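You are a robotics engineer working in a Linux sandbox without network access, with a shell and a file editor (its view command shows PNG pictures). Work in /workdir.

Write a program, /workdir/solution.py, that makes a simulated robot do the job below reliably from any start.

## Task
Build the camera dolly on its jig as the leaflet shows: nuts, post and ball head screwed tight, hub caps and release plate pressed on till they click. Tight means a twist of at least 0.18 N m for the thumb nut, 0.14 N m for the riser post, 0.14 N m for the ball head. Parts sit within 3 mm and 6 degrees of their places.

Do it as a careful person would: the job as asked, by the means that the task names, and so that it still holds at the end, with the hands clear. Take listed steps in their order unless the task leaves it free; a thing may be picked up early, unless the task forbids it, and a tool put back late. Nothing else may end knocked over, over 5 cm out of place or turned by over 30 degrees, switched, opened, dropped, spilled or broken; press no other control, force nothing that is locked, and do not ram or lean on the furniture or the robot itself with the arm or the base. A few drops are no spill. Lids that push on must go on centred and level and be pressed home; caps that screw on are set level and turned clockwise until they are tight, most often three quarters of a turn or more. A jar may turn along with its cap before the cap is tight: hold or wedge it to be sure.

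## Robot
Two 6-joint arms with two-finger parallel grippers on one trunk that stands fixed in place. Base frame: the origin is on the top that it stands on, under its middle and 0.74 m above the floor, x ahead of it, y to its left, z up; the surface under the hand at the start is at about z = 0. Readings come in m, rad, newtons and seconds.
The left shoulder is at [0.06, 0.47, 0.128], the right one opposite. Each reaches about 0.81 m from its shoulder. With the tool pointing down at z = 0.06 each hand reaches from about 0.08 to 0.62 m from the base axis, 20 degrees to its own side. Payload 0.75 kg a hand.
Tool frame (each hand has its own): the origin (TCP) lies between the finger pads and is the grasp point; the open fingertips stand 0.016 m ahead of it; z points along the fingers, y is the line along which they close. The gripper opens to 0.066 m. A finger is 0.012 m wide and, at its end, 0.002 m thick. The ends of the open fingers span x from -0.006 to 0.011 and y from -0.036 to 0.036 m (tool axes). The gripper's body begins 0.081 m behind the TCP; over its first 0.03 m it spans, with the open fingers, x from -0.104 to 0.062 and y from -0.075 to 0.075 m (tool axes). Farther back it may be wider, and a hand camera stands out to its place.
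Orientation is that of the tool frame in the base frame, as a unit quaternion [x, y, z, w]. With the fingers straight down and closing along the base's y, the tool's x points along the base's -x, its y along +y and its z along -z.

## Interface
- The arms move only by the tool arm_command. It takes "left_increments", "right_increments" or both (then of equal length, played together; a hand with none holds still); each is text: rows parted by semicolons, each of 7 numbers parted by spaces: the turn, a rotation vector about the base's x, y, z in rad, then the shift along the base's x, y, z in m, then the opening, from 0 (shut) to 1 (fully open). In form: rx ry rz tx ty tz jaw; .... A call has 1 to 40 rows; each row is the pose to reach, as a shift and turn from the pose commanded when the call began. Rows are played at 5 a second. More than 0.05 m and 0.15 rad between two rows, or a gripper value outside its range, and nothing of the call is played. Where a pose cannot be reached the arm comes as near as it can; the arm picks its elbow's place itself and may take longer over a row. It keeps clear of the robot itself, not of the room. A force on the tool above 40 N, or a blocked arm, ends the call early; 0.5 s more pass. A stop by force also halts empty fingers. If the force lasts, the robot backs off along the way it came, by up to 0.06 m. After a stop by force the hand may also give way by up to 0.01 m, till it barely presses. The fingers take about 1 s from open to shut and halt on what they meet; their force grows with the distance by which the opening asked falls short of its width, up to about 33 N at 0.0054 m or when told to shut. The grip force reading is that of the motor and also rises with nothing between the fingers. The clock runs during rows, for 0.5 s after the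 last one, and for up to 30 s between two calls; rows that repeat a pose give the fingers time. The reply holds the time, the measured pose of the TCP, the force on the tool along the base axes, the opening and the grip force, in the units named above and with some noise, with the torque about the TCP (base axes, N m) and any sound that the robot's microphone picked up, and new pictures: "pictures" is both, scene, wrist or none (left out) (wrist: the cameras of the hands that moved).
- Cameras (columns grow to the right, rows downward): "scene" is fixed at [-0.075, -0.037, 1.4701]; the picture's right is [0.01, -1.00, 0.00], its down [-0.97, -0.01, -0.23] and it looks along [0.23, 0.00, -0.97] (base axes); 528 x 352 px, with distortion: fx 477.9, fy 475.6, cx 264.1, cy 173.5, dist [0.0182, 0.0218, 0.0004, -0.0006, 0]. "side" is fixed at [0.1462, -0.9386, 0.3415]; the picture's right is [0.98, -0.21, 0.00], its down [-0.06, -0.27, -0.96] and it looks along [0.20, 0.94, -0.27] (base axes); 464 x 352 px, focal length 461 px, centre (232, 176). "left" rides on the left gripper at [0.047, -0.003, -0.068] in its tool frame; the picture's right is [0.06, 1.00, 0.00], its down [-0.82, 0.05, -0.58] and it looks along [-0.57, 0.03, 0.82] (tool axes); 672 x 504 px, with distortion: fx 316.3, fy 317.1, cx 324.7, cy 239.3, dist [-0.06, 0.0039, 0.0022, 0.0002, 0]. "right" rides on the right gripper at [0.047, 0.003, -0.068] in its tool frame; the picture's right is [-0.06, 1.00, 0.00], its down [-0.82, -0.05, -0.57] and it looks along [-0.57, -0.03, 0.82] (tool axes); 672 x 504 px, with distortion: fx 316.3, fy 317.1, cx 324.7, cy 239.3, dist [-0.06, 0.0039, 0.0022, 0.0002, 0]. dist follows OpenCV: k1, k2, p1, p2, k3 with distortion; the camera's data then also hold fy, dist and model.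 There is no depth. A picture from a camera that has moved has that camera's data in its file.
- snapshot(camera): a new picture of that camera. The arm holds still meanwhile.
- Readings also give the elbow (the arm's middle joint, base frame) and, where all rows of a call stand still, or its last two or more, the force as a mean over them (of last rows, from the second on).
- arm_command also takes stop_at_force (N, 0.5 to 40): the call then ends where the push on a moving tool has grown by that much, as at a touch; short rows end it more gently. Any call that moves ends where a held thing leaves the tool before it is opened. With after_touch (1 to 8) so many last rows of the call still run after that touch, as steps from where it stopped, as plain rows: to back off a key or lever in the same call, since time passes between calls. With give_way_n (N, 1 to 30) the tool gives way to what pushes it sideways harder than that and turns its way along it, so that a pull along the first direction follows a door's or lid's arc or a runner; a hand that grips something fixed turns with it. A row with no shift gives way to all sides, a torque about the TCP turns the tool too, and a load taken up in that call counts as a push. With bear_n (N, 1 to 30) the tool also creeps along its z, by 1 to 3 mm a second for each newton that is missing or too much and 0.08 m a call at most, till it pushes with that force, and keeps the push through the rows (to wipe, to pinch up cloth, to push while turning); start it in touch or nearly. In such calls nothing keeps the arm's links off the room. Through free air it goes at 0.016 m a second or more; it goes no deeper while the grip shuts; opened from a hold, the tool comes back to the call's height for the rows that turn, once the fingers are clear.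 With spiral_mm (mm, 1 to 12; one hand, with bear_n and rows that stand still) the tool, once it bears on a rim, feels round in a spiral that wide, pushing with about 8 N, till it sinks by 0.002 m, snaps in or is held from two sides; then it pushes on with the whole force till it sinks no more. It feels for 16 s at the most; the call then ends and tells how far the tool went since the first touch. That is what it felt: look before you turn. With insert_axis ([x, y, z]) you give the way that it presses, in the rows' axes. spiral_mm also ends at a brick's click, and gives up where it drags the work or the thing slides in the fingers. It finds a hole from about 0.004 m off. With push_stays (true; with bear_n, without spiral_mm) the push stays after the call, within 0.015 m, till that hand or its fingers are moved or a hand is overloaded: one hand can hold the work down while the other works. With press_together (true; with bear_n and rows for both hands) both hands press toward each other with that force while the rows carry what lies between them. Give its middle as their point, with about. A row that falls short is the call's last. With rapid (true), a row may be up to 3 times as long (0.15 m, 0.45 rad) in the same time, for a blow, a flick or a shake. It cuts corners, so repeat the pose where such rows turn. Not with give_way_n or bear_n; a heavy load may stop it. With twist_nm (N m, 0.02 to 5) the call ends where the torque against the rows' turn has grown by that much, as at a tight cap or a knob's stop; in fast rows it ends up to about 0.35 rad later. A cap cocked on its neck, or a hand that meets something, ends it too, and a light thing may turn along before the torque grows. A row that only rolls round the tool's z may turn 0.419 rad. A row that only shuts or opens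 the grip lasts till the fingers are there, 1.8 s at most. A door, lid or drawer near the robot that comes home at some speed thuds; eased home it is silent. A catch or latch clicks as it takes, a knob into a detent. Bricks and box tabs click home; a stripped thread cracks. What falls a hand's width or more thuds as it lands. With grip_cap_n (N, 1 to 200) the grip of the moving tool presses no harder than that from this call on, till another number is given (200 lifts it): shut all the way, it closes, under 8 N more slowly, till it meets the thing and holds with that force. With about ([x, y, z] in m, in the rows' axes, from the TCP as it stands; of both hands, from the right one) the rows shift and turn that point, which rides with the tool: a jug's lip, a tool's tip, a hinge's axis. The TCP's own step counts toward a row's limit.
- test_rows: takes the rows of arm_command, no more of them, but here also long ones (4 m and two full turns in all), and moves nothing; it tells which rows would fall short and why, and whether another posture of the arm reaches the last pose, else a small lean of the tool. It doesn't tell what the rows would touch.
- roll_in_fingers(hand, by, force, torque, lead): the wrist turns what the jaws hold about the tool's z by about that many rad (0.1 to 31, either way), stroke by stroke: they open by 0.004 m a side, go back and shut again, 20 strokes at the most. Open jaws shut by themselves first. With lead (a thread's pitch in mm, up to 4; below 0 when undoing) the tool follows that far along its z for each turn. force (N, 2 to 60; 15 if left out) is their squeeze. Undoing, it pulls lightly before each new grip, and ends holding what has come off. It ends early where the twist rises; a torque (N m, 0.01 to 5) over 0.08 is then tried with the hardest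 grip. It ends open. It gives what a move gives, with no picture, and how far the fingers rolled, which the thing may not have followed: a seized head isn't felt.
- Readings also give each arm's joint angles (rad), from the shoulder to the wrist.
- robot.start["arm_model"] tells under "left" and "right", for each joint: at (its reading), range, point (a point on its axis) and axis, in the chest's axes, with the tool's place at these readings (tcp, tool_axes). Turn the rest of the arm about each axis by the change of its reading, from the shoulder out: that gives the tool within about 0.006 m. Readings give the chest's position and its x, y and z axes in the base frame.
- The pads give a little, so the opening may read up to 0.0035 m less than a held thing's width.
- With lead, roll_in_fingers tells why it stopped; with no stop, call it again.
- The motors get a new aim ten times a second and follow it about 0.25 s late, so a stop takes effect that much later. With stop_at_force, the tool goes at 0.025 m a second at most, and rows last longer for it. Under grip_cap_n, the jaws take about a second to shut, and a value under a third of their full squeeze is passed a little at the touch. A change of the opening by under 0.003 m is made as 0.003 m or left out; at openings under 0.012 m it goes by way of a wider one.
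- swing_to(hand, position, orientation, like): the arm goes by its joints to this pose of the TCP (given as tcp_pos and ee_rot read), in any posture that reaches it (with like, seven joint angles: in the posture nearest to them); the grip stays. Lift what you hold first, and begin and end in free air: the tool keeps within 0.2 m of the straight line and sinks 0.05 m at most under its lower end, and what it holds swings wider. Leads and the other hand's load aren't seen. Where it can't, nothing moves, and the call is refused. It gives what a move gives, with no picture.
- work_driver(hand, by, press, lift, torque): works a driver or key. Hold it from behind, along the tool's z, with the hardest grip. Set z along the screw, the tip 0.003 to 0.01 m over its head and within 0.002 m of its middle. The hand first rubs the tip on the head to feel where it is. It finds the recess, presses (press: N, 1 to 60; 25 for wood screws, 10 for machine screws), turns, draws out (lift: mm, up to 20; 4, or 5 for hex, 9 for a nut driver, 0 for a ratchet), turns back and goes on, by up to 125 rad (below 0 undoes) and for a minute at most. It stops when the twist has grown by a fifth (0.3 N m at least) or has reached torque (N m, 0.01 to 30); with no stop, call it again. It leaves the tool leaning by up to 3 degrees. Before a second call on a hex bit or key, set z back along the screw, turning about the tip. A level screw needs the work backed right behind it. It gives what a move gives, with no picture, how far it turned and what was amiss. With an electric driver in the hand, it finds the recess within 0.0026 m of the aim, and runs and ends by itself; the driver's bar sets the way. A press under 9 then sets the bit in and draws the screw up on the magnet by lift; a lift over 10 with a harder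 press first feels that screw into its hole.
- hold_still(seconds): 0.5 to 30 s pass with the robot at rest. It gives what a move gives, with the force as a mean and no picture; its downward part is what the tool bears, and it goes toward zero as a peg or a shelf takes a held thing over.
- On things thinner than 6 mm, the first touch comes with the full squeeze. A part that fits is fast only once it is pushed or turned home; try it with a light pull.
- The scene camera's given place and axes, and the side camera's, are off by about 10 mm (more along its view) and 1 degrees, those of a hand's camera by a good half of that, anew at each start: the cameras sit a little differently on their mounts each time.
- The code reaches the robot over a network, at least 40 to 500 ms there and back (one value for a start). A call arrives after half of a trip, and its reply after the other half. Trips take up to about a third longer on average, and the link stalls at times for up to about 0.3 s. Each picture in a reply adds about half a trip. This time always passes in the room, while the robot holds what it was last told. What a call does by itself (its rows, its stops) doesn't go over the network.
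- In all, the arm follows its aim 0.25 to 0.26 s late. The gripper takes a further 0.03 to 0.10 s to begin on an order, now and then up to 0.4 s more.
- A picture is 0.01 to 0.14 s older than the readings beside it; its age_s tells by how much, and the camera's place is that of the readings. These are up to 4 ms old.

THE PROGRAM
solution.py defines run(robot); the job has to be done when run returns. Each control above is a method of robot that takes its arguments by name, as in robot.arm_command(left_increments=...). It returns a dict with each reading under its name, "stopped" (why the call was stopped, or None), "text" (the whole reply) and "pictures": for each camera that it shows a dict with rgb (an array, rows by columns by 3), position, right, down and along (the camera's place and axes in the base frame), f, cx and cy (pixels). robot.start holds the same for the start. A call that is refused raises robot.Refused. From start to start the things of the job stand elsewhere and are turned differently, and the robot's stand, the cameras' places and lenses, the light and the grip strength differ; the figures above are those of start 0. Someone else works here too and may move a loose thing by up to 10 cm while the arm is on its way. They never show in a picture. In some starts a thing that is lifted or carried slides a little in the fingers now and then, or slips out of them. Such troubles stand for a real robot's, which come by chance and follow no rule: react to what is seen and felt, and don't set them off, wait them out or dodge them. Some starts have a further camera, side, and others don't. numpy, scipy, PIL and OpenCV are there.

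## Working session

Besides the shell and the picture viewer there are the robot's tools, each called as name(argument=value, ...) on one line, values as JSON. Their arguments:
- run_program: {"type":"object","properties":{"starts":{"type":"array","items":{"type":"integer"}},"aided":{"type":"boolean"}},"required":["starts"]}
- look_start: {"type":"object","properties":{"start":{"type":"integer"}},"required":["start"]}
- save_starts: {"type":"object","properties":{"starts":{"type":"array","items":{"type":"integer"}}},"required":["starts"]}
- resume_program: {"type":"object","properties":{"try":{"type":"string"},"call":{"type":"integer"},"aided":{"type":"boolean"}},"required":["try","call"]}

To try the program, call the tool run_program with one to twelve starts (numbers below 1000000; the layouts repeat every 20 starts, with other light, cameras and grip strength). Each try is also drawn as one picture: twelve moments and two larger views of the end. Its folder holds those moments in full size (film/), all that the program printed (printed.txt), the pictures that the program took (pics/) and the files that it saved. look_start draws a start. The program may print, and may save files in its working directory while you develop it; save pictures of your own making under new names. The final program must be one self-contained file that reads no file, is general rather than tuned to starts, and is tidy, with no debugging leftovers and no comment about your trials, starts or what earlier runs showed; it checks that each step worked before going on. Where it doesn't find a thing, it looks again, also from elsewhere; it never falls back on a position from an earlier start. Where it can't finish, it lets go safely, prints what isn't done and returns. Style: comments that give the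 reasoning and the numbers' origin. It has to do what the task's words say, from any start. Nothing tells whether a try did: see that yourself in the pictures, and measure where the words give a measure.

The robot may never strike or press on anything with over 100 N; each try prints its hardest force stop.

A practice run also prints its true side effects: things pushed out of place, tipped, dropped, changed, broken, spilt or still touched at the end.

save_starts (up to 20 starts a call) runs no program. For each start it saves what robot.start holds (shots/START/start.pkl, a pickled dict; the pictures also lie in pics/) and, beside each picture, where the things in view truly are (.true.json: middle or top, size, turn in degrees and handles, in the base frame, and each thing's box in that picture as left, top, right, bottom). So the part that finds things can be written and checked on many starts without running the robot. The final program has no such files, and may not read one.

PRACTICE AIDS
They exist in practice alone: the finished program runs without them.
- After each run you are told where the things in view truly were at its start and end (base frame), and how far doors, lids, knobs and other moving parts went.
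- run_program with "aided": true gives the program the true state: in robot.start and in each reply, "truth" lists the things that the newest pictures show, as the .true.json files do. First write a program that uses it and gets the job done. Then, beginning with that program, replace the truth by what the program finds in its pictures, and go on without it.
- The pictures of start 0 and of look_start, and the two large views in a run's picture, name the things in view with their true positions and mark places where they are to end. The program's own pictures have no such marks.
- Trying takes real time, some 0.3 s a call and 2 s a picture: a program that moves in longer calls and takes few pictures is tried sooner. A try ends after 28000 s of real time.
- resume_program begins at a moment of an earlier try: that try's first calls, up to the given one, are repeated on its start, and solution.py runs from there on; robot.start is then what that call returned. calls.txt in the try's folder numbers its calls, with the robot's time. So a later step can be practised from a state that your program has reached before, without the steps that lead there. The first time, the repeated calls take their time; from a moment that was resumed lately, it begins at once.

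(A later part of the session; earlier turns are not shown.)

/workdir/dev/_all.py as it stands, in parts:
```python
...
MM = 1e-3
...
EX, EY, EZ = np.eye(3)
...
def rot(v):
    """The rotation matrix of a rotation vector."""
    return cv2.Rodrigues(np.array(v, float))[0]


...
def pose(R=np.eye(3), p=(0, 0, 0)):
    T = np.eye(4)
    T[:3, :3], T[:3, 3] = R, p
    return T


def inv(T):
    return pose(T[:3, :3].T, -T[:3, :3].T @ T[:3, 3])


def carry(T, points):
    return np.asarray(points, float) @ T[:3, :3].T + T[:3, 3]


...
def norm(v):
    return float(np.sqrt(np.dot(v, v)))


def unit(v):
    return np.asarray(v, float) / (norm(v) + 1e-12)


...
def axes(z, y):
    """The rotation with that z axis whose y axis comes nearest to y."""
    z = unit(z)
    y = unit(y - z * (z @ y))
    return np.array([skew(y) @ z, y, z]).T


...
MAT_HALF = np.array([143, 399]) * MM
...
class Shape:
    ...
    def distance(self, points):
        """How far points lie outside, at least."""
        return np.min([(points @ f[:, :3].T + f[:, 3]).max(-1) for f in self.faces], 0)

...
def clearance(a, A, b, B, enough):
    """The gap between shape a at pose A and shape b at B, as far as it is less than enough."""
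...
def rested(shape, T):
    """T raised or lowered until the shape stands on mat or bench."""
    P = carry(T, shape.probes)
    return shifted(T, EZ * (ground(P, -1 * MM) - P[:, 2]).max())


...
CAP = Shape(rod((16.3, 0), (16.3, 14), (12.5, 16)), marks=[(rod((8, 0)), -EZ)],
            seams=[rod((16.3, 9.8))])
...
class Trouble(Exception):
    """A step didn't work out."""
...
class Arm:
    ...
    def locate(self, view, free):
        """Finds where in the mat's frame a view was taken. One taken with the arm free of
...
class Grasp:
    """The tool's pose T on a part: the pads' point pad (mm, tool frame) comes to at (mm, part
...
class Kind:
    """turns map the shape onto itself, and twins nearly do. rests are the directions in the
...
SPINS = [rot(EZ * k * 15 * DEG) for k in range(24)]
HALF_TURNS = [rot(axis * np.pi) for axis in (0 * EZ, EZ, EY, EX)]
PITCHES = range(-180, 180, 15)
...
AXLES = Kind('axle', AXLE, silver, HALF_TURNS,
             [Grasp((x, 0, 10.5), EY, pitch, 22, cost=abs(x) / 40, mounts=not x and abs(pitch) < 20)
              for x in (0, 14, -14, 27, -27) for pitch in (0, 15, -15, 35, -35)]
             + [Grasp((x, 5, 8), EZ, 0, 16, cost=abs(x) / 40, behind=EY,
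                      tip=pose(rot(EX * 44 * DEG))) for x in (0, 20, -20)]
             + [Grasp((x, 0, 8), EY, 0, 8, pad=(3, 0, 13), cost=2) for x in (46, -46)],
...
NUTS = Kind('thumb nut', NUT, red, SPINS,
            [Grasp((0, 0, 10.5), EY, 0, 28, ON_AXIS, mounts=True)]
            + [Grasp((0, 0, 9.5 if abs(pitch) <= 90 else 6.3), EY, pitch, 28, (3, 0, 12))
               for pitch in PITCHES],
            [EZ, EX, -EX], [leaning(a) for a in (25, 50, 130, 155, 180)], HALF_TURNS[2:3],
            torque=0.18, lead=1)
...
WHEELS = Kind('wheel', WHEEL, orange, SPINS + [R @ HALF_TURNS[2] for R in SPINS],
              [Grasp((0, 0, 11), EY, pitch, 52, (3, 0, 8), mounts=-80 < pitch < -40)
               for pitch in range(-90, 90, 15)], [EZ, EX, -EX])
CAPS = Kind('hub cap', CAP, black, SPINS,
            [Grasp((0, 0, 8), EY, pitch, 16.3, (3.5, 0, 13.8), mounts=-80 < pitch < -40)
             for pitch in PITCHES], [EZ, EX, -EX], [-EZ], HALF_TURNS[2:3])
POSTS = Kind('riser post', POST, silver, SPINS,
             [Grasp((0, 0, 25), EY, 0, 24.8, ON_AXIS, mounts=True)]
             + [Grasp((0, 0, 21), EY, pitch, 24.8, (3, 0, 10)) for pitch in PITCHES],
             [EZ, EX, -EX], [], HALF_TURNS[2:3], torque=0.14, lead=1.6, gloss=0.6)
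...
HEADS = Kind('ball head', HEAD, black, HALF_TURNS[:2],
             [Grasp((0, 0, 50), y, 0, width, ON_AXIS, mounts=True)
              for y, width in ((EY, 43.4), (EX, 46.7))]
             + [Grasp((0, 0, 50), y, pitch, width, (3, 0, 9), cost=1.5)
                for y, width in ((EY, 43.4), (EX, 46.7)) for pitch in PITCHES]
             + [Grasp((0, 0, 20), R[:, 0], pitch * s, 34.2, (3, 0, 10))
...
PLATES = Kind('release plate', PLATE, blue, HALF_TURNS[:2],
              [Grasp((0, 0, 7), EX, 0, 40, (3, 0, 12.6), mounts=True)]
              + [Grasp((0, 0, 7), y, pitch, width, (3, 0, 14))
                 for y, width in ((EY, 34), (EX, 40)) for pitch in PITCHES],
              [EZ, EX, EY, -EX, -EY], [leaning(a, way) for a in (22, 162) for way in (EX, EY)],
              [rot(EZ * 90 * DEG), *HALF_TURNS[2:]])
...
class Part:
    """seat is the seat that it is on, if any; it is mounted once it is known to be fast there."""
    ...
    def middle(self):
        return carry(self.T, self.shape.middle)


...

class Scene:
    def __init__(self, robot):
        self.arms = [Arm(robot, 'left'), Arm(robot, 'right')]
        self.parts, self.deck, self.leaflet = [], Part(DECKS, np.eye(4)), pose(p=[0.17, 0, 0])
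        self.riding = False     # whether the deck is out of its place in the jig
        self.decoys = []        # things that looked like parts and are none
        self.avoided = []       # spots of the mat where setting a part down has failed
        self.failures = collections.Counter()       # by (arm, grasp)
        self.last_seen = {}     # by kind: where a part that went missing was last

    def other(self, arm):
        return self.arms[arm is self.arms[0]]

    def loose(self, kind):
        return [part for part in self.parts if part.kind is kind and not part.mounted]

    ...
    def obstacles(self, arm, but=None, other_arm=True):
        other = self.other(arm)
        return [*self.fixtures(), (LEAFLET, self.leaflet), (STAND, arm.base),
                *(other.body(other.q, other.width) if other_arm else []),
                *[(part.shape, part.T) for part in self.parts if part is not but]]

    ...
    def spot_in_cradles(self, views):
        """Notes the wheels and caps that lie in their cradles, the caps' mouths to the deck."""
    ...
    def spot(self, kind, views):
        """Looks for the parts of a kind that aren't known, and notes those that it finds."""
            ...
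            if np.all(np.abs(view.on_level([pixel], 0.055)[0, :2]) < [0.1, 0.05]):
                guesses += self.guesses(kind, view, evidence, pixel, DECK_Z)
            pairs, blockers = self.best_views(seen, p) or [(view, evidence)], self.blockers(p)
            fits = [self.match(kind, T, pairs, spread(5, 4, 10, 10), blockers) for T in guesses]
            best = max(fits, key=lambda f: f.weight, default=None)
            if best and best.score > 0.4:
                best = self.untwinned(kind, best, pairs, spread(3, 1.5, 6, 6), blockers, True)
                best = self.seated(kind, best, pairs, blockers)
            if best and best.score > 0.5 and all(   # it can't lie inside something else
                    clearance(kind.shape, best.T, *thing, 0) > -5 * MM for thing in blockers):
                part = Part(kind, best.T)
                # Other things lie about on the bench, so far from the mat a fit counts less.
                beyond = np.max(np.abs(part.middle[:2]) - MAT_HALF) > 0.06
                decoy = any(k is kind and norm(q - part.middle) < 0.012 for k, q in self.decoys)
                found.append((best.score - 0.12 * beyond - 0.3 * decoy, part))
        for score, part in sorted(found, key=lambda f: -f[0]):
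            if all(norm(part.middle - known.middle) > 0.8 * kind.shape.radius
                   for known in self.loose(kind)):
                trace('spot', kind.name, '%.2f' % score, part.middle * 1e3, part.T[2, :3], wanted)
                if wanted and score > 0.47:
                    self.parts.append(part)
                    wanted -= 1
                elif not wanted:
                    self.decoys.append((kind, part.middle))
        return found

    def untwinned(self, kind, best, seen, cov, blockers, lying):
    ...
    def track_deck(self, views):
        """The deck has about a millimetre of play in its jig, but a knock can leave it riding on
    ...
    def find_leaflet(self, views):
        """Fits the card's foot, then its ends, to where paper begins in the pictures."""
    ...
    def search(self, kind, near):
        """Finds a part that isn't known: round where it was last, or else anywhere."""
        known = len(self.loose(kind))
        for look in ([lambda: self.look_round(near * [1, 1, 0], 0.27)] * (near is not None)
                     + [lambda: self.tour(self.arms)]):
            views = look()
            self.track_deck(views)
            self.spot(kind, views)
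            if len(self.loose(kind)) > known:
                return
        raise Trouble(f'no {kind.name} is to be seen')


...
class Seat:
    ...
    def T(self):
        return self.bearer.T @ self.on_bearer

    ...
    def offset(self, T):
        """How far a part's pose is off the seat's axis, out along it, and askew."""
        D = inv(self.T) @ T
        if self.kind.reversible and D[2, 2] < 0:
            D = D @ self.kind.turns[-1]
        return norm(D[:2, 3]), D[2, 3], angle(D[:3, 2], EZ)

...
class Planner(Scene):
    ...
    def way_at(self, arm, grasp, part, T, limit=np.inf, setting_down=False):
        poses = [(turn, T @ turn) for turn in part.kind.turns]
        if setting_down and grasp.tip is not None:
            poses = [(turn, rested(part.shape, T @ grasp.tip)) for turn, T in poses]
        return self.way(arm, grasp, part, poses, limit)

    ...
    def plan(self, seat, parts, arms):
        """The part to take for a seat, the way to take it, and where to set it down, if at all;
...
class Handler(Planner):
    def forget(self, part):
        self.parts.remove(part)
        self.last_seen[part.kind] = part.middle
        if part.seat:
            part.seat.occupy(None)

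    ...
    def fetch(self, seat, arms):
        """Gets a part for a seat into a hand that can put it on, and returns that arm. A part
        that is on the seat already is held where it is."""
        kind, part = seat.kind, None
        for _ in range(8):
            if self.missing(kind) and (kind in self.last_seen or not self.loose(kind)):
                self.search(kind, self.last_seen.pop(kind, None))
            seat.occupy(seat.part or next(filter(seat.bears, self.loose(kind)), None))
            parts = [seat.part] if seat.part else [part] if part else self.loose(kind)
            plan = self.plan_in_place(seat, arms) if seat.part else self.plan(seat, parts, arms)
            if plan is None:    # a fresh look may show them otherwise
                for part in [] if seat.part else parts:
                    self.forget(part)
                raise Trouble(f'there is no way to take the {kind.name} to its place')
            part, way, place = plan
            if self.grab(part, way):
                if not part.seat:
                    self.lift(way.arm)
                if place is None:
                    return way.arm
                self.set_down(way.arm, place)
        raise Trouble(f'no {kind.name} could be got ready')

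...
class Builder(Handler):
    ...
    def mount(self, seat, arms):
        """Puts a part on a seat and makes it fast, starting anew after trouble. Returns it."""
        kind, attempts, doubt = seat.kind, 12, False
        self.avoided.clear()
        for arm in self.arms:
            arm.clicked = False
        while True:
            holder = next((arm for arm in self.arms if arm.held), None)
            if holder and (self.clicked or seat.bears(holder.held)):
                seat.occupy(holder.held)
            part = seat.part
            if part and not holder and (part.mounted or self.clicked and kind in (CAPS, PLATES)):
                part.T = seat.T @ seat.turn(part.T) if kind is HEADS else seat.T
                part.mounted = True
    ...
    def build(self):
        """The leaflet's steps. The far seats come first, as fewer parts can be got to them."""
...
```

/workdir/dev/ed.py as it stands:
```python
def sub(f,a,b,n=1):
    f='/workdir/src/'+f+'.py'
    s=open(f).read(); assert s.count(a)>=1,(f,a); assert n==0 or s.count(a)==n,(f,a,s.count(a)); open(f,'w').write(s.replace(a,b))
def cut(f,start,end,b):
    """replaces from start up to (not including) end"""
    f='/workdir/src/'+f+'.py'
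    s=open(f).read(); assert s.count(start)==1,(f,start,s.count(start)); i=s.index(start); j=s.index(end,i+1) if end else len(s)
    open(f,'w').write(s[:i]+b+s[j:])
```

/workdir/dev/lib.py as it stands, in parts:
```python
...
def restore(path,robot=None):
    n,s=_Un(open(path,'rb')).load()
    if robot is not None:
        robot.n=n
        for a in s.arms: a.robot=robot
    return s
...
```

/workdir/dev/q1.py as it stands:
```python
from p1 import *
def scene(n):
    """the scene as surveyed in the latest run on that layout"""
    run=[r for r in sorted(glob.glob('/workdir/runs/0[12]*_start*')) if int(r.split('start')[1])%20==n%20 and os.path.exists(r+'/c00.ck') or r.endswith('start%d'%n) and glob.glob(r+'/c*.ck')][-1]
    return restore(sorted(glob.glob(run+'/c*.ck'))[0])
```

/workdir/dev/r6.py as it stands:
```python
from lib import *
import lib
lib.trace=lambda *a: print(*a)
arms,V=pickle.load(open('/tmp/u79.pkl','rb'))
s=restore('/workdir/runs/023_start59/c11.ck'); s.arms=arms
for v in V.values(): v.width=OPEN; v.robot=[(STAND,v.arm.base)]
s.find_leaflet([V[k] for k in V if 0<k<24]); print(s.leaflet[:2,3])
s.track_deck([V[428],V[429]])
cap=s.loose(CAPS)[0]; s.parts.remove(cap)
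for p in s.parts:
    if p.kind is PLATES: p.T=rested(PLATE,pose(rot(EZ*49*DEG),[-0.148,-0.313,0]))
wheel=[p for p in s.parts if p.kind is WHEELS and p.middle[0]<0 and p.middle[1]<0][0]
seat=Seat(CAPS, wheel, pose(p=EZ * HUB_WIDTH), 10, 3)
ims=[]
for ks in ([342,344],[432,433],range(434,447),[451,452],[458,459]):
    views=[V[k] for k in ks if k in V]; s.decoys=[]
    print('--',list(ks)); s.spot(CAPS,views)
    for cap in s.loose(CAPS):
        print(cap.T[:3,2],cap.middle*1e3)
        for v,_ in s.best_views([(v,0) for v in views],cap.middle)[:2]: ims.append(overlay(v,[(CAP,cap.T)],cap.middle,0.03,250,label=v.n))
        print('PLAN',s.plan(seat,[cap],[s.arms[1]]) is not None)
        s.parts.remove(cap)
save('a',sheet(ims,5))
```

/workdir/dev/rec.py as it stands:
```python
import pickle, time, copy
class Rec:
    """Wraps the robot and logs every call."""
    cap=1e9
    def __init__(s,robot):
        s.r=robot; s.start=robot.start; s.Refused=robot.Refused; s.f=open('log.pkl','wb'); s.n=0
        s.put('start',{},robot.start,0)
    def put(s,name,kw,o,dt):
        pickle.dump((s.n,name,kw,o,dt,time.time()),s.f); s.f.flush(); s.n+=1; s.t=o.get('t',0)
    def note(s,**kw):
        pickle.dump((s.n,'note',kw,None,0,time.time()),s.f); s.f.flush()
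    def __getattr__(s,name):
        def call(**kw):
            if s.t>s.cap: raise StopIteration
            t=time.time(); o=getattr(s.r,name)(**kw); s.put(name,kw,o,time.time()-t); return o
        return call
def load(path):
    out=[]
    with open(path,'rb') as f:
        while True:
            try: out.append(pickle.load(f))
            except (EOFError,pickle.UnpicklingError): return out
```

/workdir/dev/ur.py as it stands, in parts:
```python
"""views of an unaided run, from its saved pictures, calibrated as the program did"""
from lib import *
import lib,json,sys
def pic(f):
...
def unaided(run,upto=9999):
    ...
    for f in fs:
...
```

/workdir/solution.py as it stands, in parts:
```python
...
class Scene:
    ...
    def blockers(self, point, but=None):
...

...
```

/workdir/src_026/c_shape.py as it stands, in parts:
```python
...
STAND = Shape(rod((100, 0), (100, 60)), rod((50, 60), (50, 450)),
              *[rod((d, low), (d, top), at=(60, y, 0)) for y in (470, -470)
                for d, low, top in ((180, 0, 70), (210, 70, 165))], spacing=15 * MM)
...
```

View /workdir/v/a.png

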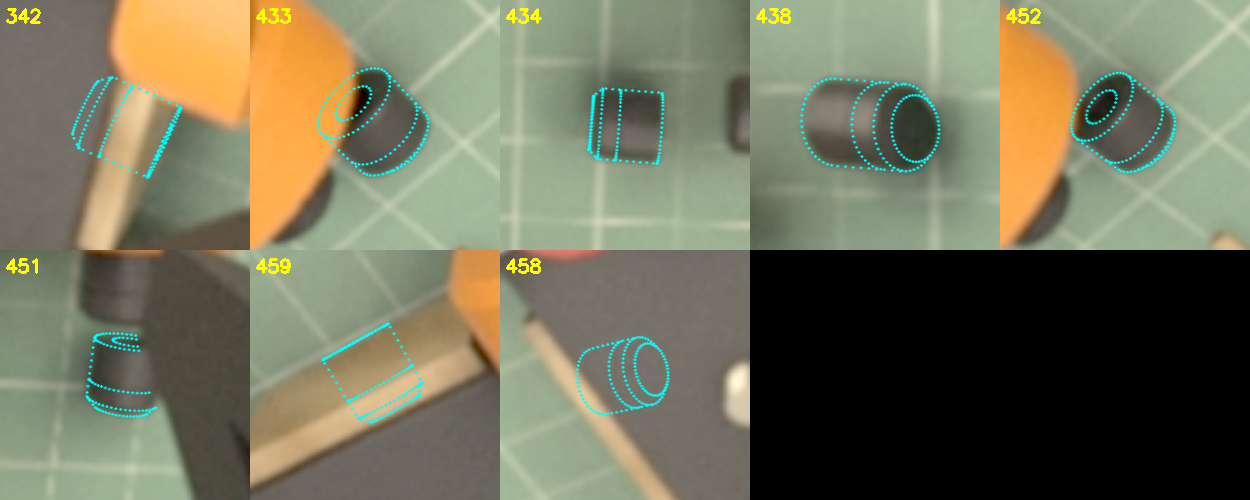

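```bash
cd /workdir/dev; grep -n "MAT_HALF =" ../src/*.py; sed -n 1,58p ../src/c_shape.py; cat > r7.py <<'EOF'
# survey views of unaided runs, pickled with the calibrated arms
from ur import *
import sys
for run in sys.argv[1:]:
    d='/workdir/runs/%s/pics/'%run; fs=[f for f in sorted(glob.glob(d+'*.png')) if f.endswith(('left.png','right.png'))]
    ks=sorted({int(f[len(d):].split('_')[0]) for f in fs})
    s,V=unaided(run,ks[12])
    views=[V[k] for k in ks[1:13]]
    for v in views:
        if not v.on_grid: v.arm.locate(v,True)
        v.robot=[(STAND,v.arm.base)]
    s.find_leaflet(views); s.track_deck(views)
    out=[]
    for kind in (WHEELS, NUTS, PLATES, AXLES, CAPS, HEADS, POSTS):
        if kind is WHEELS: s.spot_in_cradles(views)
        if kind in (WHEELS,CAPS):
            keep=list(s.parts); s.parts.remove(s.loose(kind)[0]); gone=[p for p in keep if p not in s.parts]
        f=s.spot(kind,views)
        if kind in (WHEELS,CAPS): s.parts=keep
        real=[sc for sc,p in f if any(norm(p.middle-q.middle)<0.8*kind.shape.radius for q in s.loose(kind))]
        extra=[(sc,p) for sc,p in f if all(norm(p.middle-q.middle)>0.8*kind.shape.radius for q in s.loose(kind))]
        if extra: out.append('%s real %s extra %s'%(kind.name,np.round(real,2),' '.join('%.2f(%.0f,%.0f,%.0f)'%(sc,*p.middle*1e3) for sc,p in extra)))
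    print(run,*out,sep='\n    ',flush=True)
EOF
(timeout 570 python3 r7.py 025_start6{0,1,2,3,4,5,6,7,8,9} > /tmp/r7a.txt 2>&1 &) ; timeout 560 python3 r7.py 025_start7{0,1} 026_start7{2,3,4,5,6,7,8,9} > /tmp/r7b.txt 2>&1; sleep 15; cat /tmp/r7a.txt /tmp/r7b.txt
```

```text
../src/b_view.py:10:MAT_HALF = np.array([143, 399]) * MM


# ---------------------------------------------------------------------------------------------
# Shapes, as unions of convex solids. Sizes are in mm, measured with the hand cameras.
# ---------------------------------------------------------------------------------------------

def block(*spans):
    """A box's corners; a span is (from, to) or a width about the middle."""
    return np.array(list(itertools.product(*[s if np.ndim(s) else (-s / 2, s / 2)
                                             for s in spans]))) * MM


def rod(*rings, axis=2, at=(0, 0, 0)):
    """A turned solid's corners, from rings of (diameter, place along the axis)."""
    a = np.arange(24) * np.pi / 12
    points = [np.c_[d / 2 * np.cos(a), d / 2 * np.sin(a), np.full(24, z)] for d, z in rings]
    return (np.roll(np.concatenate(points), axis - 2, 1) + at) * MM


class Shape:
    """marks are outlines drawn on its faces (holes, pads), each with that face's normal; seams
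    are rings drawn round its z axis."""

    def __init__(self, *solids, marks=(), seams=(), spacing=1.6 * MM):
        self.solids, self.corners, self.faces = solids, np.concatenate(solids), []
        edges = [(a, b, n, n) for ring, n in marks for a, b in zip(ring, np.roll(ring, 1, 0))]
        edges += [(a, b, *[unit((a + b) * [1, 1, 0])] * 2)
                  for ring in seams for a, b in zip(ring, np.roll(ring, 1, 0))]
        for points in solids:
            hull = ConvexHull(points)
            self.faces.append(np.unique(hull.equations.round(7), axis=0))
            for i, j in np.argwhere(hull.neighbors > np.arange(hull.nsimplex)[:, None]):
                n, m = hull.equations[[i, hull.neighbors[i, j]], :3]
                if n @ m < 0.9999:
                    edges.append((*points[np.delete(hull.simplices[i], j)], n, m))
        samples = []
        for a, b, n, m in edges:
            count = int(norm(b - a) / spacing) + 1
            samples += [(a + (b - a) * (k + 0.5) / count, (b - a) / count, n, m)
                        for k in range(count)]
        # Points along the edges, the stretch that each stands for, and the faces that meet there.
        self.points, self.stretch, self.n, self.m = np.array(samples).transpose(1, 0, 2)
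        cosine = (self.n * self.m).sum(1)
        self.sharp = (cosine < 0.87) | (cosine > 0.99999)
        self.probes = np.r_[self.corners, self.points[self.sharp][::2]]
        self.low, self.high = self.corners.min(0), self.corners.max(0)
        self.middle = (self.low + self.high) / 2
        self.radius = np.linalg.norm(self.corners - self.middle, axis=1).max()

    def distance(self, points):
        """How far points lie outside, at least."""
        return np.min([(points @ f[:, :3].T + f[:, 3]).max(-1) for f in self.faces], 0)

    def hides(self, points, eye):
        hidden = np.zeros(len(points), bool)
        for f in self.faces:
            a, b = points @ f[:, :3].T + f[:, 3] + 1e-4, f[:, :3] @ eye + f[:, 3] + 1e-4
            t = a / (a - b + 1e-15)
025_start60
    thumb nut real [0.84 0.75] extra 0.52(-4,480,10) 0.53(-46,481,8) 0.43(-45,479,14) 0.50(-3,480,10) 0.52(-46,480,10)
    release plate real [0.78] extra 0.40(-78,471,18) 0.42(-84,467,15)
    hub cap real [0.71] extra 0.57(-178,-165,8) 0.68(-9,-33,21) 0.71(11,-33,21)
025_start61
    thumb nut real [0.79 0.71] extra 0.54(-4,480,10) 0.53(-46,481,8) 0.54(-4,480,11) 0.48(-4,479,14) 0.55(-45,480,11) 0.56(-46,481,8)
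    release plate real [0.78 0.78] extra 0.39(-78,473,18)
    hub cap real [0.61 0.64 0.64] extra 0.66(12,-33,21) 0.66(9,-33,21)
025_start62
    thumb nut real [0.73 0.60 0.63 0.63] extra 0.47(-4,479,14) 0.53(-46,482,7) 0.51(-3,480,10) 0.47(-4,479,14) 0.53(-46,480,10) 0.53(-46,480,10)
    hub cap real [0.68 0.70] extra 0.41(-259,-532,8) 0.40(-273,-351,10) 0.69(2,-33,21) 0.68(-8,-33,21) 0.63(-8,32,21) 0.65(9,33,21)
025_start63
    thumb nut real [0.75 0.82] extra 0.52(-4,482,6) 0.53(-46,482,7) 0.50(-2,479,14) 0.48(-44,479,14) 0.53(-46,483,4) 0.48(-4,478,14)
    release plate real [0.85] extra 0.39(-124,468,13) 0.40(-79,481,13) 0.38(-79,475,14)
    hub cap real [0.68 0.71] extra 0.65(8,-34,21) 0.65(8,-34,21) 0.65(10,33,21)
    riser post real [0.70 0.70 0.70] extra 0.44(-272,22,12) 0.40(-273,30,12) 0.62(-310,-438,19) 0.39(-259,567,14)
025_start70
    thumb nut real [0.67 0.77 0.67 0.68 0.77] extra 0.53(-4,480,10) 0.52(-46,483,6) 0.53(-4,480,10) 0.53(-46,482,7)
    release plate real [0.83] extra 0.38(-78,471,18) 0.39(-84,468,13)
    hub cap real [0.59 0.66 0.55 0.66] extra 0.70(9,-32,20) 0.69(13,-32,20) 0.62(-8,32,21) 0.63(8,33,20)
    riser post real [0.72] extra 0.38(-272,-23,13)
025_start71
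    thumb nut real [0.73 0.79] extra 0.53(-4,482,7) 0.52(-46,483,6) 0.51(-2,479,14) 0.52(-4,480,10) 0.53(-46,480,10) 0.53(-46,481,9)
    release plate real [0.82] extra 0.39(-78,472,18) 0.38(-79,468,13)
    axle real [0.76 0.70 0.72] extra 0.40(-283,415,11)
    hub cap real [0.69 0.69 0.64] extra 0.66(-7,32,21) 0.68(11,33,21)
026_start72
    thumb nut real [0.78 0.78] extra 0.53(-4,483,4) 0.53(-46,482,6) 0.51(-4,479,14) 0.47(-45,479,14) 0.53(-3,480,10) 0.54(-47,484,2)
    release plate real [0.81] extra 0.42(-78,466,18) 0.42(-78,472,18) 0.41(-118,465,19)
    hub cap real [0.67 0.64 0.67 0.57] extra 0.71(11,-33,21) 0.56(-155,-243,8) 0.64(4,33,21)
    ball head real [0.67 0.67 0.67] extra 0.39(-289,-404,27)
026_start73
    thumb nut real [0.81 0.79] extra 0.49(-4,479,14) 0.52(-46,483,5) 0.48(-4,479,14) 0.49(-4,479,14) 0.53(-46,480,10) 0.52(-46,483,4)
    release plate real [0.82] extra 0.39(-125,468,12) 0.39(-79,482,12)
    hub cap real [0.67 0.68 0.61] extra 0.63(-7,-33,21) 0.69(12,33,21)
026_start74
    thumb nut real [0.73 0.78] extra 0.52(-4,480,10) 0.50(-46,482,7) 0.48(-4,479,14) 0.48(-2,479,14) 0.52(-46,480,10)
    release plate real [0.81] extra 0.41(-78,472,18) 0.40(-78,465,18) 0.39(-118,465,19)
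    hub cap real [0.66 0.64 0.63] extra 0.71(9,-33,21) 0.70(-1,-33,21) 0.65(6,33,21)
```

```bash
cat /tmp/r7a.txt /tmp/r7b.txt | grep -v "thumb nut\|release plate" ; pgrep -af r7.py; cd /workdir; diff -r src src_026 && echo "src == src_026"; cmp solution.py dev/sol_026.py && echo "solution == sol_026"; grep -n "decoy" src/*.py
```

```text
025_start60
    hub cap real [0.71] extra 0.57(-178,-165,8) 0.68(-9,-33,21) 0.71(11,-33,21)
025_start61
    hub cap real [0.61 0.64 0.64] extra 0.66(12,-33,21) 0.66(9,-33,21)
025_start62
    hub cap real [0.68 0.70] extra 0.41(-259,-532,8) 0.40(-273,-351,10) 0.69(2,-33,21) 0.68(-8,-33,21) 0.63(-8,32,21) 0.65(9,33,21)
025_start63
    hub cap real [0.68 0.71] extra 0.65(8,-34,21) 0.65(8,-34,21) 0.65(10,33,21)
    riser post real [0.70 0.70 0.70] extra 0.44(-272,22,12) 0.40(-273,30,12) 0.62(-310,-438,19) 0.39(-259,567,14)
025_start70
    hub cap real [0.59 0.66 0.55 0.66] extra 0.70(9,-32,20) 0.69(13,-32,20) 0.62(-8,32,21) 0.63(8,33,20)
    riser post real [0.72] extra 0.38(-272,-23,13)
025_start71
    axle real [0.76 0.70 0.72] extra 0.40(-283,415,11)
    hub cap real [0.69 0.69 0.64] extra 0.66(-7,32,21) 0.68(11,33,21)
026_start72
    hub cap real [0.67 0.64 0.67 0.57] extra 0.71(11,-33,21) 0.56(-155,-243,8) 0.64(4,33,21)
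    ball head real [0.67 0.67 0.67] extra 0.39(-289,-404,27)
026_start73
    hub cap real [0.67 0.68 0.61] extra 0.63(-7,-33,21) 0.69(12,33,21)
026_start74
    hub cap real [0.66 0.64 0.63] extra 0.71(9,-33,21) 0.70(-1,-33,21) 0.65(6,33,21)
src == src_026
solution == sol_026
src/g_scene.py:22:        self.decoys = []        # things that looked like parts and are none
src/g_scene.py:262:                decoy = any(k is kind and norm(q - part.middle) < 0.012 for k, q in self.decoys)
src/g_scene.py:263:                found.append((best.score - 0.12 * beyond - 0.3 * decoy, part))
src/g_scene.py:272:                    self.decoys.append((kind, part.middle))
```

```bash
cd /workdir/dev; cat > /tmp/e5.py <<'EOF'
from ed import *
sub('g_scene','''

class Scene:
''','''

def outlying(point):
    """Whether a point is as far off the mat as the bench's other things lie."""
    return np.max(np.abs(point[:2]) - MAT_HALF) > 0.06


def sunk_in(shape, T, other, other_T):
    """Whether a shape lies inside another by more than a fit's error, as one fitted to a shadow
    does. A thin wall is never entered deeply, so the inner half of the shape must be clear too."""
    core = np.linspace(shape.middle, shape.probes, 5)[:3].reshape(-1, 3)
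    return (clearance(shape, T, other, other_T, 0) < -5 * MM
            or other.distance(carry(inv(other_T) @ T, core)).min() < 0)


class Scene:
''')
sub('g_scene','''        self.decoys = []        # things that looked like parts and are none
''','''        self.decoys = []        # things on the bench that looked like parts and are none
        self.doubted = []       # points where what seemed to be a part could not be taken
''')
sub('g_scene','''            if best and best.score > 0.5 and all(   # it can't lie inside something else
                    clearance(kind.shape, best.T, *thing, 0) > -5 * MM for thing in blockers):
                part = Part(kind, best.T)
                # Other things lie about on the bench, so far from the mat a fit counts less.
                beyond = np.max(np.abs(part.middle[:2]) - MAT_HALF) > 0.06
                decoy = any(k is kind and norm(q - part.middle) < 0.012 for k, q in self.decoys)
                found.append((best.score - 0.12 * beyond - 0.3 * decoy, part))
''','''            if best and best.score > 0.5 and not any(sunk_in(kind.shape, best.T, *thing)
                                                     for thing in blockers):
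                part = Part(kind, best.T)
                found.append((best.score - self.doubt(part), part))
''')
sub('g_scene','''                elif not wanted:
                    self.decoys.append((kind, part.middle))
        return found
''','''                elif not wanted and outlying(part.middle):
                    self.decoys.append((kind, part.middle))
        return found

    def doubt(self, part):
        """What is taken off the score of a fit that may well be to something else."""
        near = lambda point: norm(point - part.middle) < 0.012
        decoy = any(kind is part.kind and near(point) for kind, point in self.decoys)
        return 0.12 * outlying(part.middle) + 0.3 * decoy + 0.1 * sum(map(near, self.doubted))
''')
sub('g_scene','''        raise Trouble(f'no {kind.name} is to be seen')
''','''        self.doubted.clear()    # with nothing else in sight, these deserve another try
        raise Trouble(f'no {kind.name} is to be seen')
''')
sub('i_build','''            if plan is None:    # a fresh look may show them otherwise
                for part in [] if seat.part else parts:
                    self.forget(part)
''','''            if plan is None:    # a fresh look may show them otherwise, or show the real part
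                for part in [] if seat.part else parts:
                    self.forget(part)
                    self.doubted.append(part.middle)
''')
sub('i_build','''        self.avoided.clear()
''','''        self.avoided.clear()
        self.doubted.clear()
''')
EOF
PYTHONPATH=. python3 /tmp/e5.py; grep -n "doubt" ../src/*.py; sed -i 's/^    if robot is not None:$/    s.__dict__.setdefault("doubted",[])\n    if robot is not None:/' lib.py; timeout 500 python3 r6.py | grep -v twin
```

```text
../src/b_view.py:161:        in doubt, spare lines are allowed for beyond the printed ones."""
../src/e_arm.py:115:        # A straight elbow or wrist would leave the motors' way in doubt.
../src/g_scene.py:36:        self.doubted = []       # points where what seemed to be a part could not be taken
../src/g_scene.py:274:                found.append((best.score - self.doubt(part), part))
../src/g_scene.py:286:    def doubt(self, part):
../src/g_scene.py:290:        return 0.12 * outlying(part.middle) + 0.3 * decoy + 0.1 * sum(map(near, self.doubted))
../src/g_scene.py:437:        self.doubted.clear()    # with nothing else in sight, these deserve another try
../src/i_build.py:220:                    self.doubted.append(part.middle)
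../src/i_build.py:570:        kind, attempts, doubt = seat.kind, 12, False
../src/i_build.py:572:        self.doubted.clear()
../src/i_build.py:589:                elif doubt:
../src/i_build.py:590:                    doubt = False
../src/i_build.py:593:                    doubt = True
[0.19 0.01]
  deck first 0.53 others []
  deck 0.53 518 [ 0.58 -0.36  0.02  0.71 -0.60 12.80]
-- [342, 344]
spot hub cap 0.60 [-81.76  93.78  19.14] [-1.00 -0.01 -0.00] 1
spot hub cap 0.56 [-79.52 221.21  19.15] [1.00 0.00 0.00] 0
spot hub cap 0.55 [-80.39 220.66  18.99] [ 0.00 -0.00  1.00] 0
[ 0.05  1.00 -0.00] [-81.76  93.78  19.14]
plan hub cap 1 12.5 left pick 2.6 slack 5.0 tilt 45 [-81.76  93.78  19.14] [ -42.00 -115.00   11.00]
PLAN True
-- [432, 433]
spot hub cap 0.58 [-81.62  93.60  19.15] [-1.00  0.01  0.00] 1
[0.06 1.00 0.00] [-81.62  93.60  19.15]
plan hub cap 1 12.5 left pick 2.5 slack 5.0 tilt 45 [-81.62  93.60  19.15] [ -42.00 -115.00   11.00]
PLAN True
-- [434, 435, 436, 437, 438, 439, 440, 441, 442, 443, 444, 445, 446]
spot hub cap 0.72 [-81.60  93.83  19.12] [-1.00 -0.00 -0.00] 1
[ 0.05  1.00 -0.00] [-81.60  93.83  19.12]
plan hub cap 1 12.5 left pick 2.6 slack 5.0 tilt 45 [-81.60  93.83  19.12] [ -42.00 -115.00   11.00]
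PLAN True
-- [451, 452]
spot hub cap 0.68 [-81.63  93.84  19.13] [ 1.00  0.01 -0.00] 1
spot hub cap 0.54 [-42.45  29.87  19.15] [-1.00  0.00 -0.00] 0
[ 0.02  1.00 -0.00] [-81.63  93.84  19.13]
plan hub cap 1 12.6 left pick 2.7 slack 5.0 tilt 45 [-81.63  93.84  19.13] [ -42.00 -115.00   11.00]
PLAN True
-- [458, 459]
spot hub cap 0.63 [-81.62  93.66  19.15] [-1.00  0.01  0.00] 1
[0.06 1.00 0.00] [-81.62  93.66  19.15]
plan hub cap 1 12.5 left pick 2.5 slack 5.0 tilt 45 [-81.62  93.66  19.15] [ -42.00 -115.00   11.00]
PLAN True
```

```bash
cd /workdir/dev; cat > /tmp/e6.py <<'EOF'
from ed import *
sub('g_scene','self.doubt(part)','self.discount(part)')
sub('g_scene','def doubt(self, part)','def discount(self, part)')
EOF
PYTHONPATH=. python3 /tmp/e6.py; cat > r8.py <<'EOF'
# a part about to be taken is moved by up to 10 cm: is there a plan?
from lib import *
import lib,sys
rng=np.random.default_rng(int(sys.argv[1])); t_end=time.time()+float(sys.argv[2]); stages=eval(sys.argv[3])
runs=[r for r in glob.glob('/workdir/runs/02[123]_start*') if os.path.exists(r+'/c14.ck')]
class Got(Exception): pass
def seat_of(s,k):
    """the k-th seat and its arms, by running build over what is mounted"""
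    def mount(seat,arms):
        for p in s.parts:
            if p.mounted and p.kind is seat.kind and seat.offset(p.T)[0]<0.006 and abs(seat.offset(p.T)[1])<0.006: return p
        raise Got(seat,arms)
    s.mount=mount
    try: s.build()
    except Got as g: return g.args
tally=collections.Counter(); bad=collections.Counter()
while time.time()<t_end:
    run=runs[rng.integers(len(runs))]; k=stages[rng.integers(len(stages))]
    try: s=restore(run+'/c%02d.ck'%k)
    except Exception as e: continue
    seat,arms=seat_of(s,k); loose=s.loose(seat.kind)
    if not loose: continue
    part=min(loose,key=lambda p:abs(p.middle[1])); kind=part.kind
    up=min(kind.rests+kind.ups,key=lambda u:-u@part.T[2,:3]) if not kind.round else None
    for _ in range(50):
        a=rng.uniform(0,2*np.pi); d=rng.uniform(0.04,0.1); R=rot(EZ*rng.normal()*0.2)@part.T[:3,:3]
        p=part.middle+d*np.array([np.cos(a),np.sin(a),0]); T=rested(part.shape,pose(R,p-R@part.shape.middle))
        things=s.obstacles(s.arms[0],part,False)
        if min(clearance(part.shape,T,*th,0.01) for th in things)>0.003 and not any(sunk_in(part.shape,T,*th) for th in things): break
    else: continue
    part.T=T; plan=s.plan(seat,[part],arms); tally[kind.name]+=1
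    if plan is None:
        bad[kind.name]+=1
        gapmin=min(clearance(part.shape,T,*th,0.05) for th in things)
        print(run[-12:],k,kind.name,np.round(part.middle*1e3),np.round(part.T[:3,2],2),'gap %.0f'%(gapmin*1e3),'picks',sum(s.way_at(a,g,part,part.T) is not None for a in s.arms for g in kind.grasps),flush=True)
print({k:(bad[k],n) for k,n in tally.items()})
EOF
export OMP_NUM_THREADS=1 OPENBLAS_NUM_THREADS=1; (timeout 560 python3 r8.py 1 480 "[4,5,6,7,8,9,10,11,8,9,10,11]" > /tmp/r8a.txt 2>&1 &); timeout 560 python3 r8.py 2 480 "[0,1,2,3,12,13,14]" > /tmp/r8b.txt 2>&1; sleep 20; cat /tmp/r8a.txt /tmp/r8b.txt
```

```text
Traceback (most recent call last):
  File "/workdir/dev/r8.py", line 31, in <module>
    part.T=T; plan=s.plan(seat,[part],arms); tally[kind.name]+=1
                   ~~~~~~^^^^^^^^^^^^^^^^^^
  File "/workdir/dev/_all.py", line 1734, in plan
    onward = self.via_set_down(part, onward, kind.rests if set_downs == 2
  File "/workdir/dev/_all.py", line 1701, in via_set_down
    for T in self.places(part, rests):
             ~~~~~~~~~~~^^^^^^^^^^^^^
  File "/workdir/dev/_all.py", line 1692, in places
    for spot in SPOTS if all(norm(spot - p) > 0.04 for p in self.avoided)
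                                                            ^^^^^^^^^^^^
AttributeError: 'Dev' object has no attribute 'avoided'
Traceback (most recent call last):
  File "/workdir/dev/r8.py", line 31, in <module>
    part.T=T; plan=s.plan(seat,[part],arms); tally[kind.name]+=1
                   ~~~~~~^^^^^^^^^^^^^^^^^^
  File "/workdir/dev/_all.py", line 1734, in plan
    onward = self.via_set_down(part, onward, kind.rests if set_downs == 2
  File "/workdir/dev/_all.py", line 1701, in via_set_down
    for T in self.places(part, rests):
             ~~~~~~~~~~~^^^^^^^^^^^^^
  File "/workdir/dev/_all.py", line 1692, in places
    for spot in SPOTS if all(norm(spot - p) > 0.04 for p in self.avoided)
                                                            ^^^^^^^^^^^^
AttributeError: 'Dev' object has no attribute 'avoided'
```

```bash
cd /workdir/dev; sed -i 's/^    s.__dict__.setdefault("doubted",\[\])$/    for k,v in dict(doubted=[],avoided=[],decoys=[],riding=False,failures=collections.Counter(),last_seen={}).items(): s.__dict__.setdefault(k,v)/' lib.py; export OMP_NUM_THREADS=1 OPENBLAS_NUM_THREADS=1; (timeout 560 python3 r8.py 1 480 "[4,5,6,7,8,9,10,11,8,9,10,11]" > /tmp/r8a.txt 2>&1 &); timeout 560 python3 r8.py 2 480 "[0,1,2,3,12,13,14]" > /tmp/r8b.txt 2>&1; sleep 20; cat /tmp/r8a.txt /tmp/r8b.txt
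```

```text
/021_start37 10 hub cap [-112.00 -177.00   19.00] [-0.12 -0.99  0.00] gap 3 picks 0
/021_start29 8 hub cap [-153.00 -171.00    8.00] [ 0.03 -1.00 -0.00] gap 15 picks 0
{'hub cap': (2, 78), 'wheel': (0, 55)}
/023_start56 0 axle [155.00 -56.00   8.00] [-0.02 -0.01  1.00] gap 30 picks 0
{'axle': (1, 52), 'riser post': (0, 23), 'thumb nut': (0, 53), 'release plate': (0, 26), 'ball head': (0, 29)}
```

```bash
cd /workdir/dev; cat > /tmp/e7.py <<'EOF'
from ed import *
sub('f_kind','''CAPS = Kind('hub cap', CAP, black, SPINS,
            [Grasp((0, 0, 8), EY, pitch, 16.3, (3.5, 0, 13.8), mounts=-80 < pitch < -40)
             for pitch in PITCHES], [EZ, EX, -EX], [-EZ], HALF_TURNS[2:3])
''','''# A cap that lies close alongside something can still be taken by its ends.
CAPS = Kind('hub cap', CAP, black, SPINS,
            [Grasp((0, 0, 8), EY, pitch, 16.3, (3.5, 0, 13.8), mounts=-80 < pitch < -40)
             for pitch in PITCHES]
            + [Grasp((0, 0, 8), EZ * s, 0, 16, (3.5, 0, 13), cost=2, behind=EX) for s in (1, -1)],
            [EZ, EX, -EX], [-EZ], HALF_TURNS[2:3])
''')
EOF
PYTHONPATH=. python3 /tmp/e7.py; cat > r9.py <<'EOF'
exec(open('r8.py').read().split('tally=')[0].replace('sys.argv[1]','"0"').replace('sys.argv[2]','"0"').replace('sys.argv[3]','"0"'))
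lib.trace=lambda *a: print(*a)
print(len(CAPS.grasps))
for run,k,p,z in (('021_start37',10,(-112,-177,19),(-0.12,-0.99,0)),('021_start29',8,(-153,-171,8),(0.03,-1,0)),('023_start59',11,(-152,-171,8),(0.0,-1,0)),('023_start59',11,(-152,171,8),(0.0,1,0)),('023_start59',11,(-82,94,19),(0.0,1,0))):
    s=restore('/workdir/runs/%s/c%02d.ck'%(run,k)); seat,arms=seat_of(s,k); part=min(s.loose(CAPS),key=lambda p:abs(p.middle[1]))
    R=axes(unit(np.array(z,float)),EZ); part.T=rested(CAP,pose(R,np.array(p)*MM-R@CAP.middle)); t=time.process_time()
    for step in range(3):
        plan=s.plan(seat,[part],arms)
        if plan is None: print('none'); break
        print('   grasp',CAPS.grasps.index(plan[1].grasp),'cpu %.1f'%(time.process_time()-t), None if plan[2] is None else plan[2][:3,2])
        if plan[2] is None: break
        part.T=plan[2]
EOF
timeout 500 python3 r9.py
```

```text
26
plan hub cap 2 22.5 right pick 2.1 slack 5.0 tilt 0 [-112.00 -177.00   19.15] [-47.66 109.34  19.15]
   grasp 25 cpu 31.3 [0.71 0.71 0.00]
plan hub cap 0 3.2 left pick 0.3 slack 5.0 tilt 15 [-42.00 115.00  19.15] None
   grasp 7 cpu 32.1 None
plan hub cap 2 21.7 right pick 2.3 slack 5.0 tilt 15 [-153.00 -171.00    8.15] [ -47.66 -109.34   19.15]
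   grasp 25 cpu 32.4 [ 0.71 -0.71  0.00]
plan hub cap 1 13.2 right pick 1.8 slack 5.0 tilt 45 [ -42.00 -115.00   19.15] [-118.00  -55.00   11.00]
   grasp 9 cpu 34.6 [0.00 0.00 1.00]
plan hub cap 0 2.3 left pick 1.8 slack 5.0 tilt 45 [-118.00  -55.00   19.00] None
   grasp 9 cpu 35.4 None
plan hub cap 2 22.2 right pick 2.2 slack 5.0 tilt 0 [-152.00 -171.00    8.15] [ -34.00 -115.00   19.15]
   grasp 24 cpu 37.2 [-1.00  0.00  0.00]
plan hub cap 0 3.2 right pick 0.4 slack 5.0 tilt 15 [ -42.00 -115.00   19.15] None
   grasp 7 cpu 38.1 None
plan hub cap 2 22.7 left pick 2.2 slack 5.0 tilt 0 [-152.00  171.00    8.15] [-102.00 -115.00   19.15]
   grasp 25 cpu 37.1 [-1.00  0.00  0.00]
plan hub cap 0 3.2 right pick 0.3 slack 5.0 tilt 15 [-110.00 -115.00   19.15] None
   grasp 7 cpu 38.0 None
plan hub cap 1 12.2 left pick 3.0 slack 5.0 tilt 45 [-82.00  94.00  19.15] [-110.00  115.00   11.00]
   grasp 15 cpu 2.9 [0.00 0.00 1.00]
plan hub cap 0 6.2 right pick 2.1 slack 5.0 tilt 45 [-110.00  115.00   19.00] None
   grasp 9 cpu 3.7 None
```

```bash
cd /workdir/dev; python3 mk.py /workdir/dev/final.py; diff final.py sol_026.py; awk 'length>100' final.py | wc -l; export OMP_NUM_THREADS=1 OPENBLAS_NUM_THREADS=1; (timeout 500 python3 d1.py 19 > /tmp/d19.txt 2>&1 &); timeout 500 python3 d1.py 6 | tail -3; sleep 5; tail -3 /tmp/d19.txt
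```

```text
undefined set() unused {'run'} unread attrs set()
2369 lines
1051d1050
< # A cap that lies close alongside something can still be taken by its ends.
1054,1056c1053
<              for pitch in PITCHES]
<             + [Grasp((0, 0, 8), EZ * s, 0, 16, (3.5, 0, 13), cost=2, behind=EX) for s in (1, -1)],
<             [EZ, EX, -EX], [-EZ], HALF_TURNS[2:3])
---
>              for pitch in PITCHES], [EZ, EX, -EX], [-EZ], HALF_TURNS[2:3])
1109,1121d1105
< def outlying(point):
<     """Whether a point is as far off the mat as the bench's other things lie."""
<     return np.max(np.abs(point[:2]) - MAT_HALF) > 0.06
< 
< 
< def sunk_in(shape, T, other, other_T):
<     """Whether a shape lies inside another by more than a fit's error, as one fitted to a shadow
<     does. A thin wall is never entered deeply, so the inner half of the shape must be clear too."""
<     core = np.linspace(shape.middle, shape.probes, 5)[:3].reshape(-1, 3)
<     return (clearance(shape, T, other, other_T, 0) < -5 * MM
<             or other.distance(carry(inv(other_T) @ T, core)).min() < 0)
< 
< 
1127,1128c1111
<         self.decoys = []        # things on the bench that looked like parts and are none
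<         self.doubted = []       # points where what seemed to be a part could not be taken
---
>         self.decoys = []        # things that looked like parts and are none
1363,1364c1346,1347
<             if best and best.score > 0.5 and not any(sunk_in(kind.shape, best.T, *thing)
<                                                      for thing in blockers):
---
>             if best and best.score > 0.5 and all(   # it can't lie inside something else
>                     clearance(kind.shape, best.T, *thing, 0) > -5 * MM for thing in blockers):
1366c1349,1352
<                 found.append((best.score - self.discount(part), part))
---
>                 # Other things lie about on the bench, so far from the mat a fit counts less.
>                 beyond = np.max(np.abs(part.middle[:2]) - MAT_HALF) > 0.06
>                 decoy = any(k is kind and norm(q - part.middle) < 0.012 for k, q in self.decoys)
>                 found.append((best.score - 0.12 * beyond - 0.3 * decoy, part))
1373c1359
<                 elif not wanted and outlying(part.middle):
---
>                 elif not wanted:
1377,1382d1362
<     def discount(self, part):
<         """What is taken off the score of a fit that may well be to something else."""
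<         near = lambda point: norm(point - part.middle) < 0.012
<         decoy = any(kind is part.kind and near(point) for kind, point in self.decoys)
<         return 0.12 * outlying(part.middle) + 0.3 * decoy + 0.1 * sum(map(near, self.doubted))
< 
1521d1500
<         self.doubted.clear()    # with nothing else in sight, these deserve another try
1948c1927
<             if plan is None:    # a fresh look may show them otherwise, or show the real part
---
>             if plan is None:    # a fresh look may show them otherwise
1951d1929
<                     self.doubted.append(part.middle)
2293d2270
<         self.doubted.clear()
0
974.3999999999984 537 50.476513592
967.7999999999978 517 36.149151296
```

View /workdir/runs/026_start77/film.png

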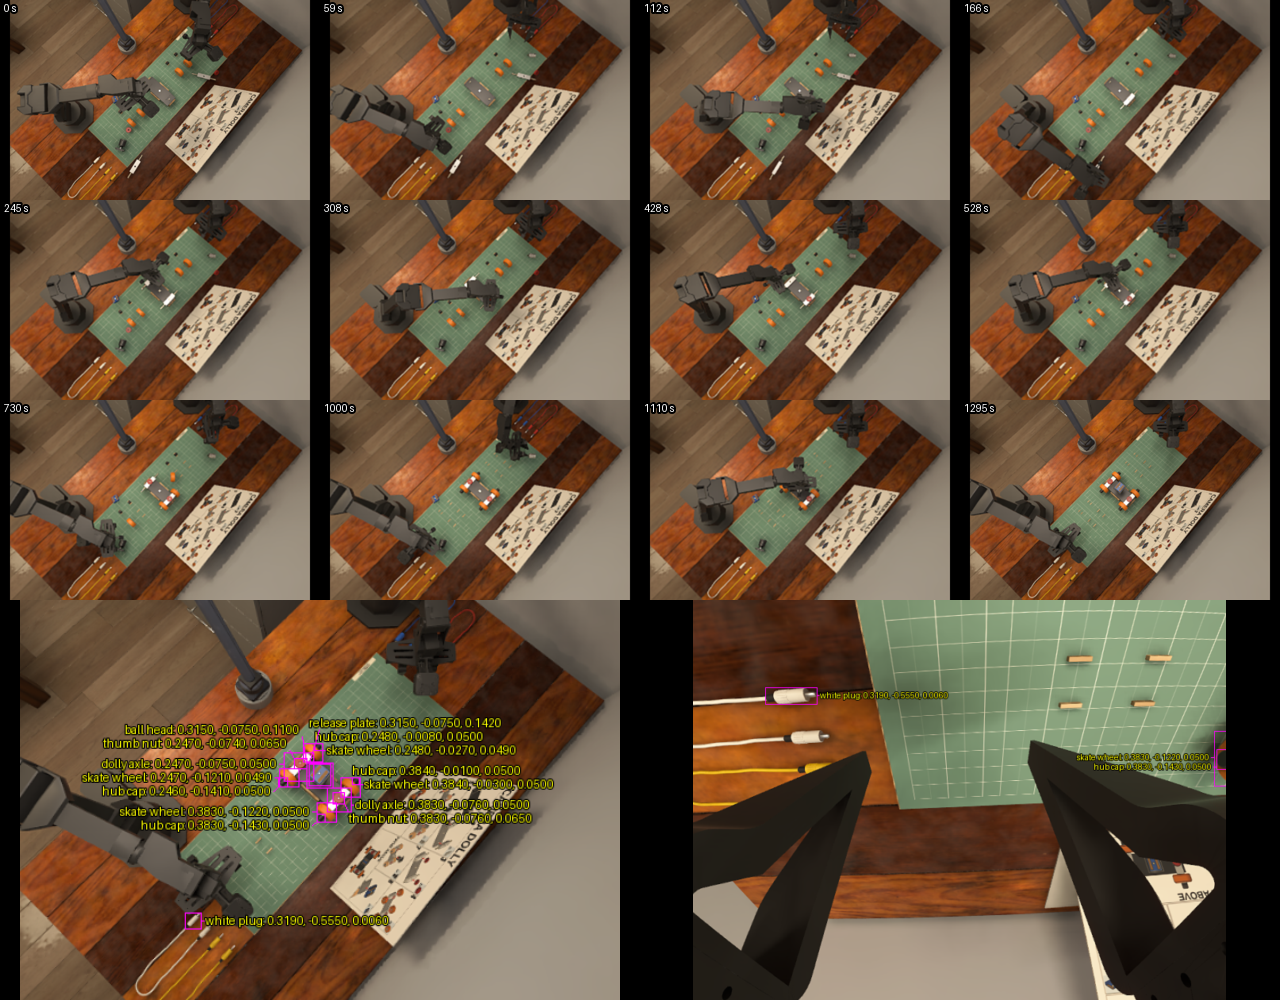

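```bash
cd /workdir/dev; cat > r10.py <<'EOF'
from lib import *
seen=set(); n=0; least=[]
for f in sorted(glob.glob('/workdir/runs/02[0123]_start*/c00.ck')):
    try: s=restore(f)
    except Exception: continue
    seen.add(int(f.split('start')[1].split('/')[0])%20)
    for p in s.parts:
        for sh,T in s.blockers(p.middle,p):
            n+=1
            core=np.linspace(p.shape.middle,p.shape.probes,5)[:3].reshape(-1,3)
            least.append((sh.distance(carry(inv(T)@p.T,core)).min()*1e3,p.kind.name,f[14:25]))
            if sunk_in(p.shape,p.T,sh,T): print('rejected',f,p.kind.name)
print(len(seen),'layouts',n,'pairs',[('%.1f'%a,b,c) for a,b,c in sorted(least)[:5]])
EOF
timeout 500 python3 r10.py && cp -r ../src ../src_027 && python3 mk.py /workdir/solution.py && cp /workdir/solution.py sol_027.py; grep -c "trace\|picture_of" /workdir/solution.py
```

```text
20 layouts 331 pairs [('13.9', 'hub cap', '020_start18'), ('14.6', 'axle', '023_start22'), ('15.5', 'axle', '020_start0/'), ('15.5', 'axle', '021_start20'), ('15.6', 'axle', '020_start2/')]
undefined set() unused {'run'} unread attrs set()
2369 lines
0
```

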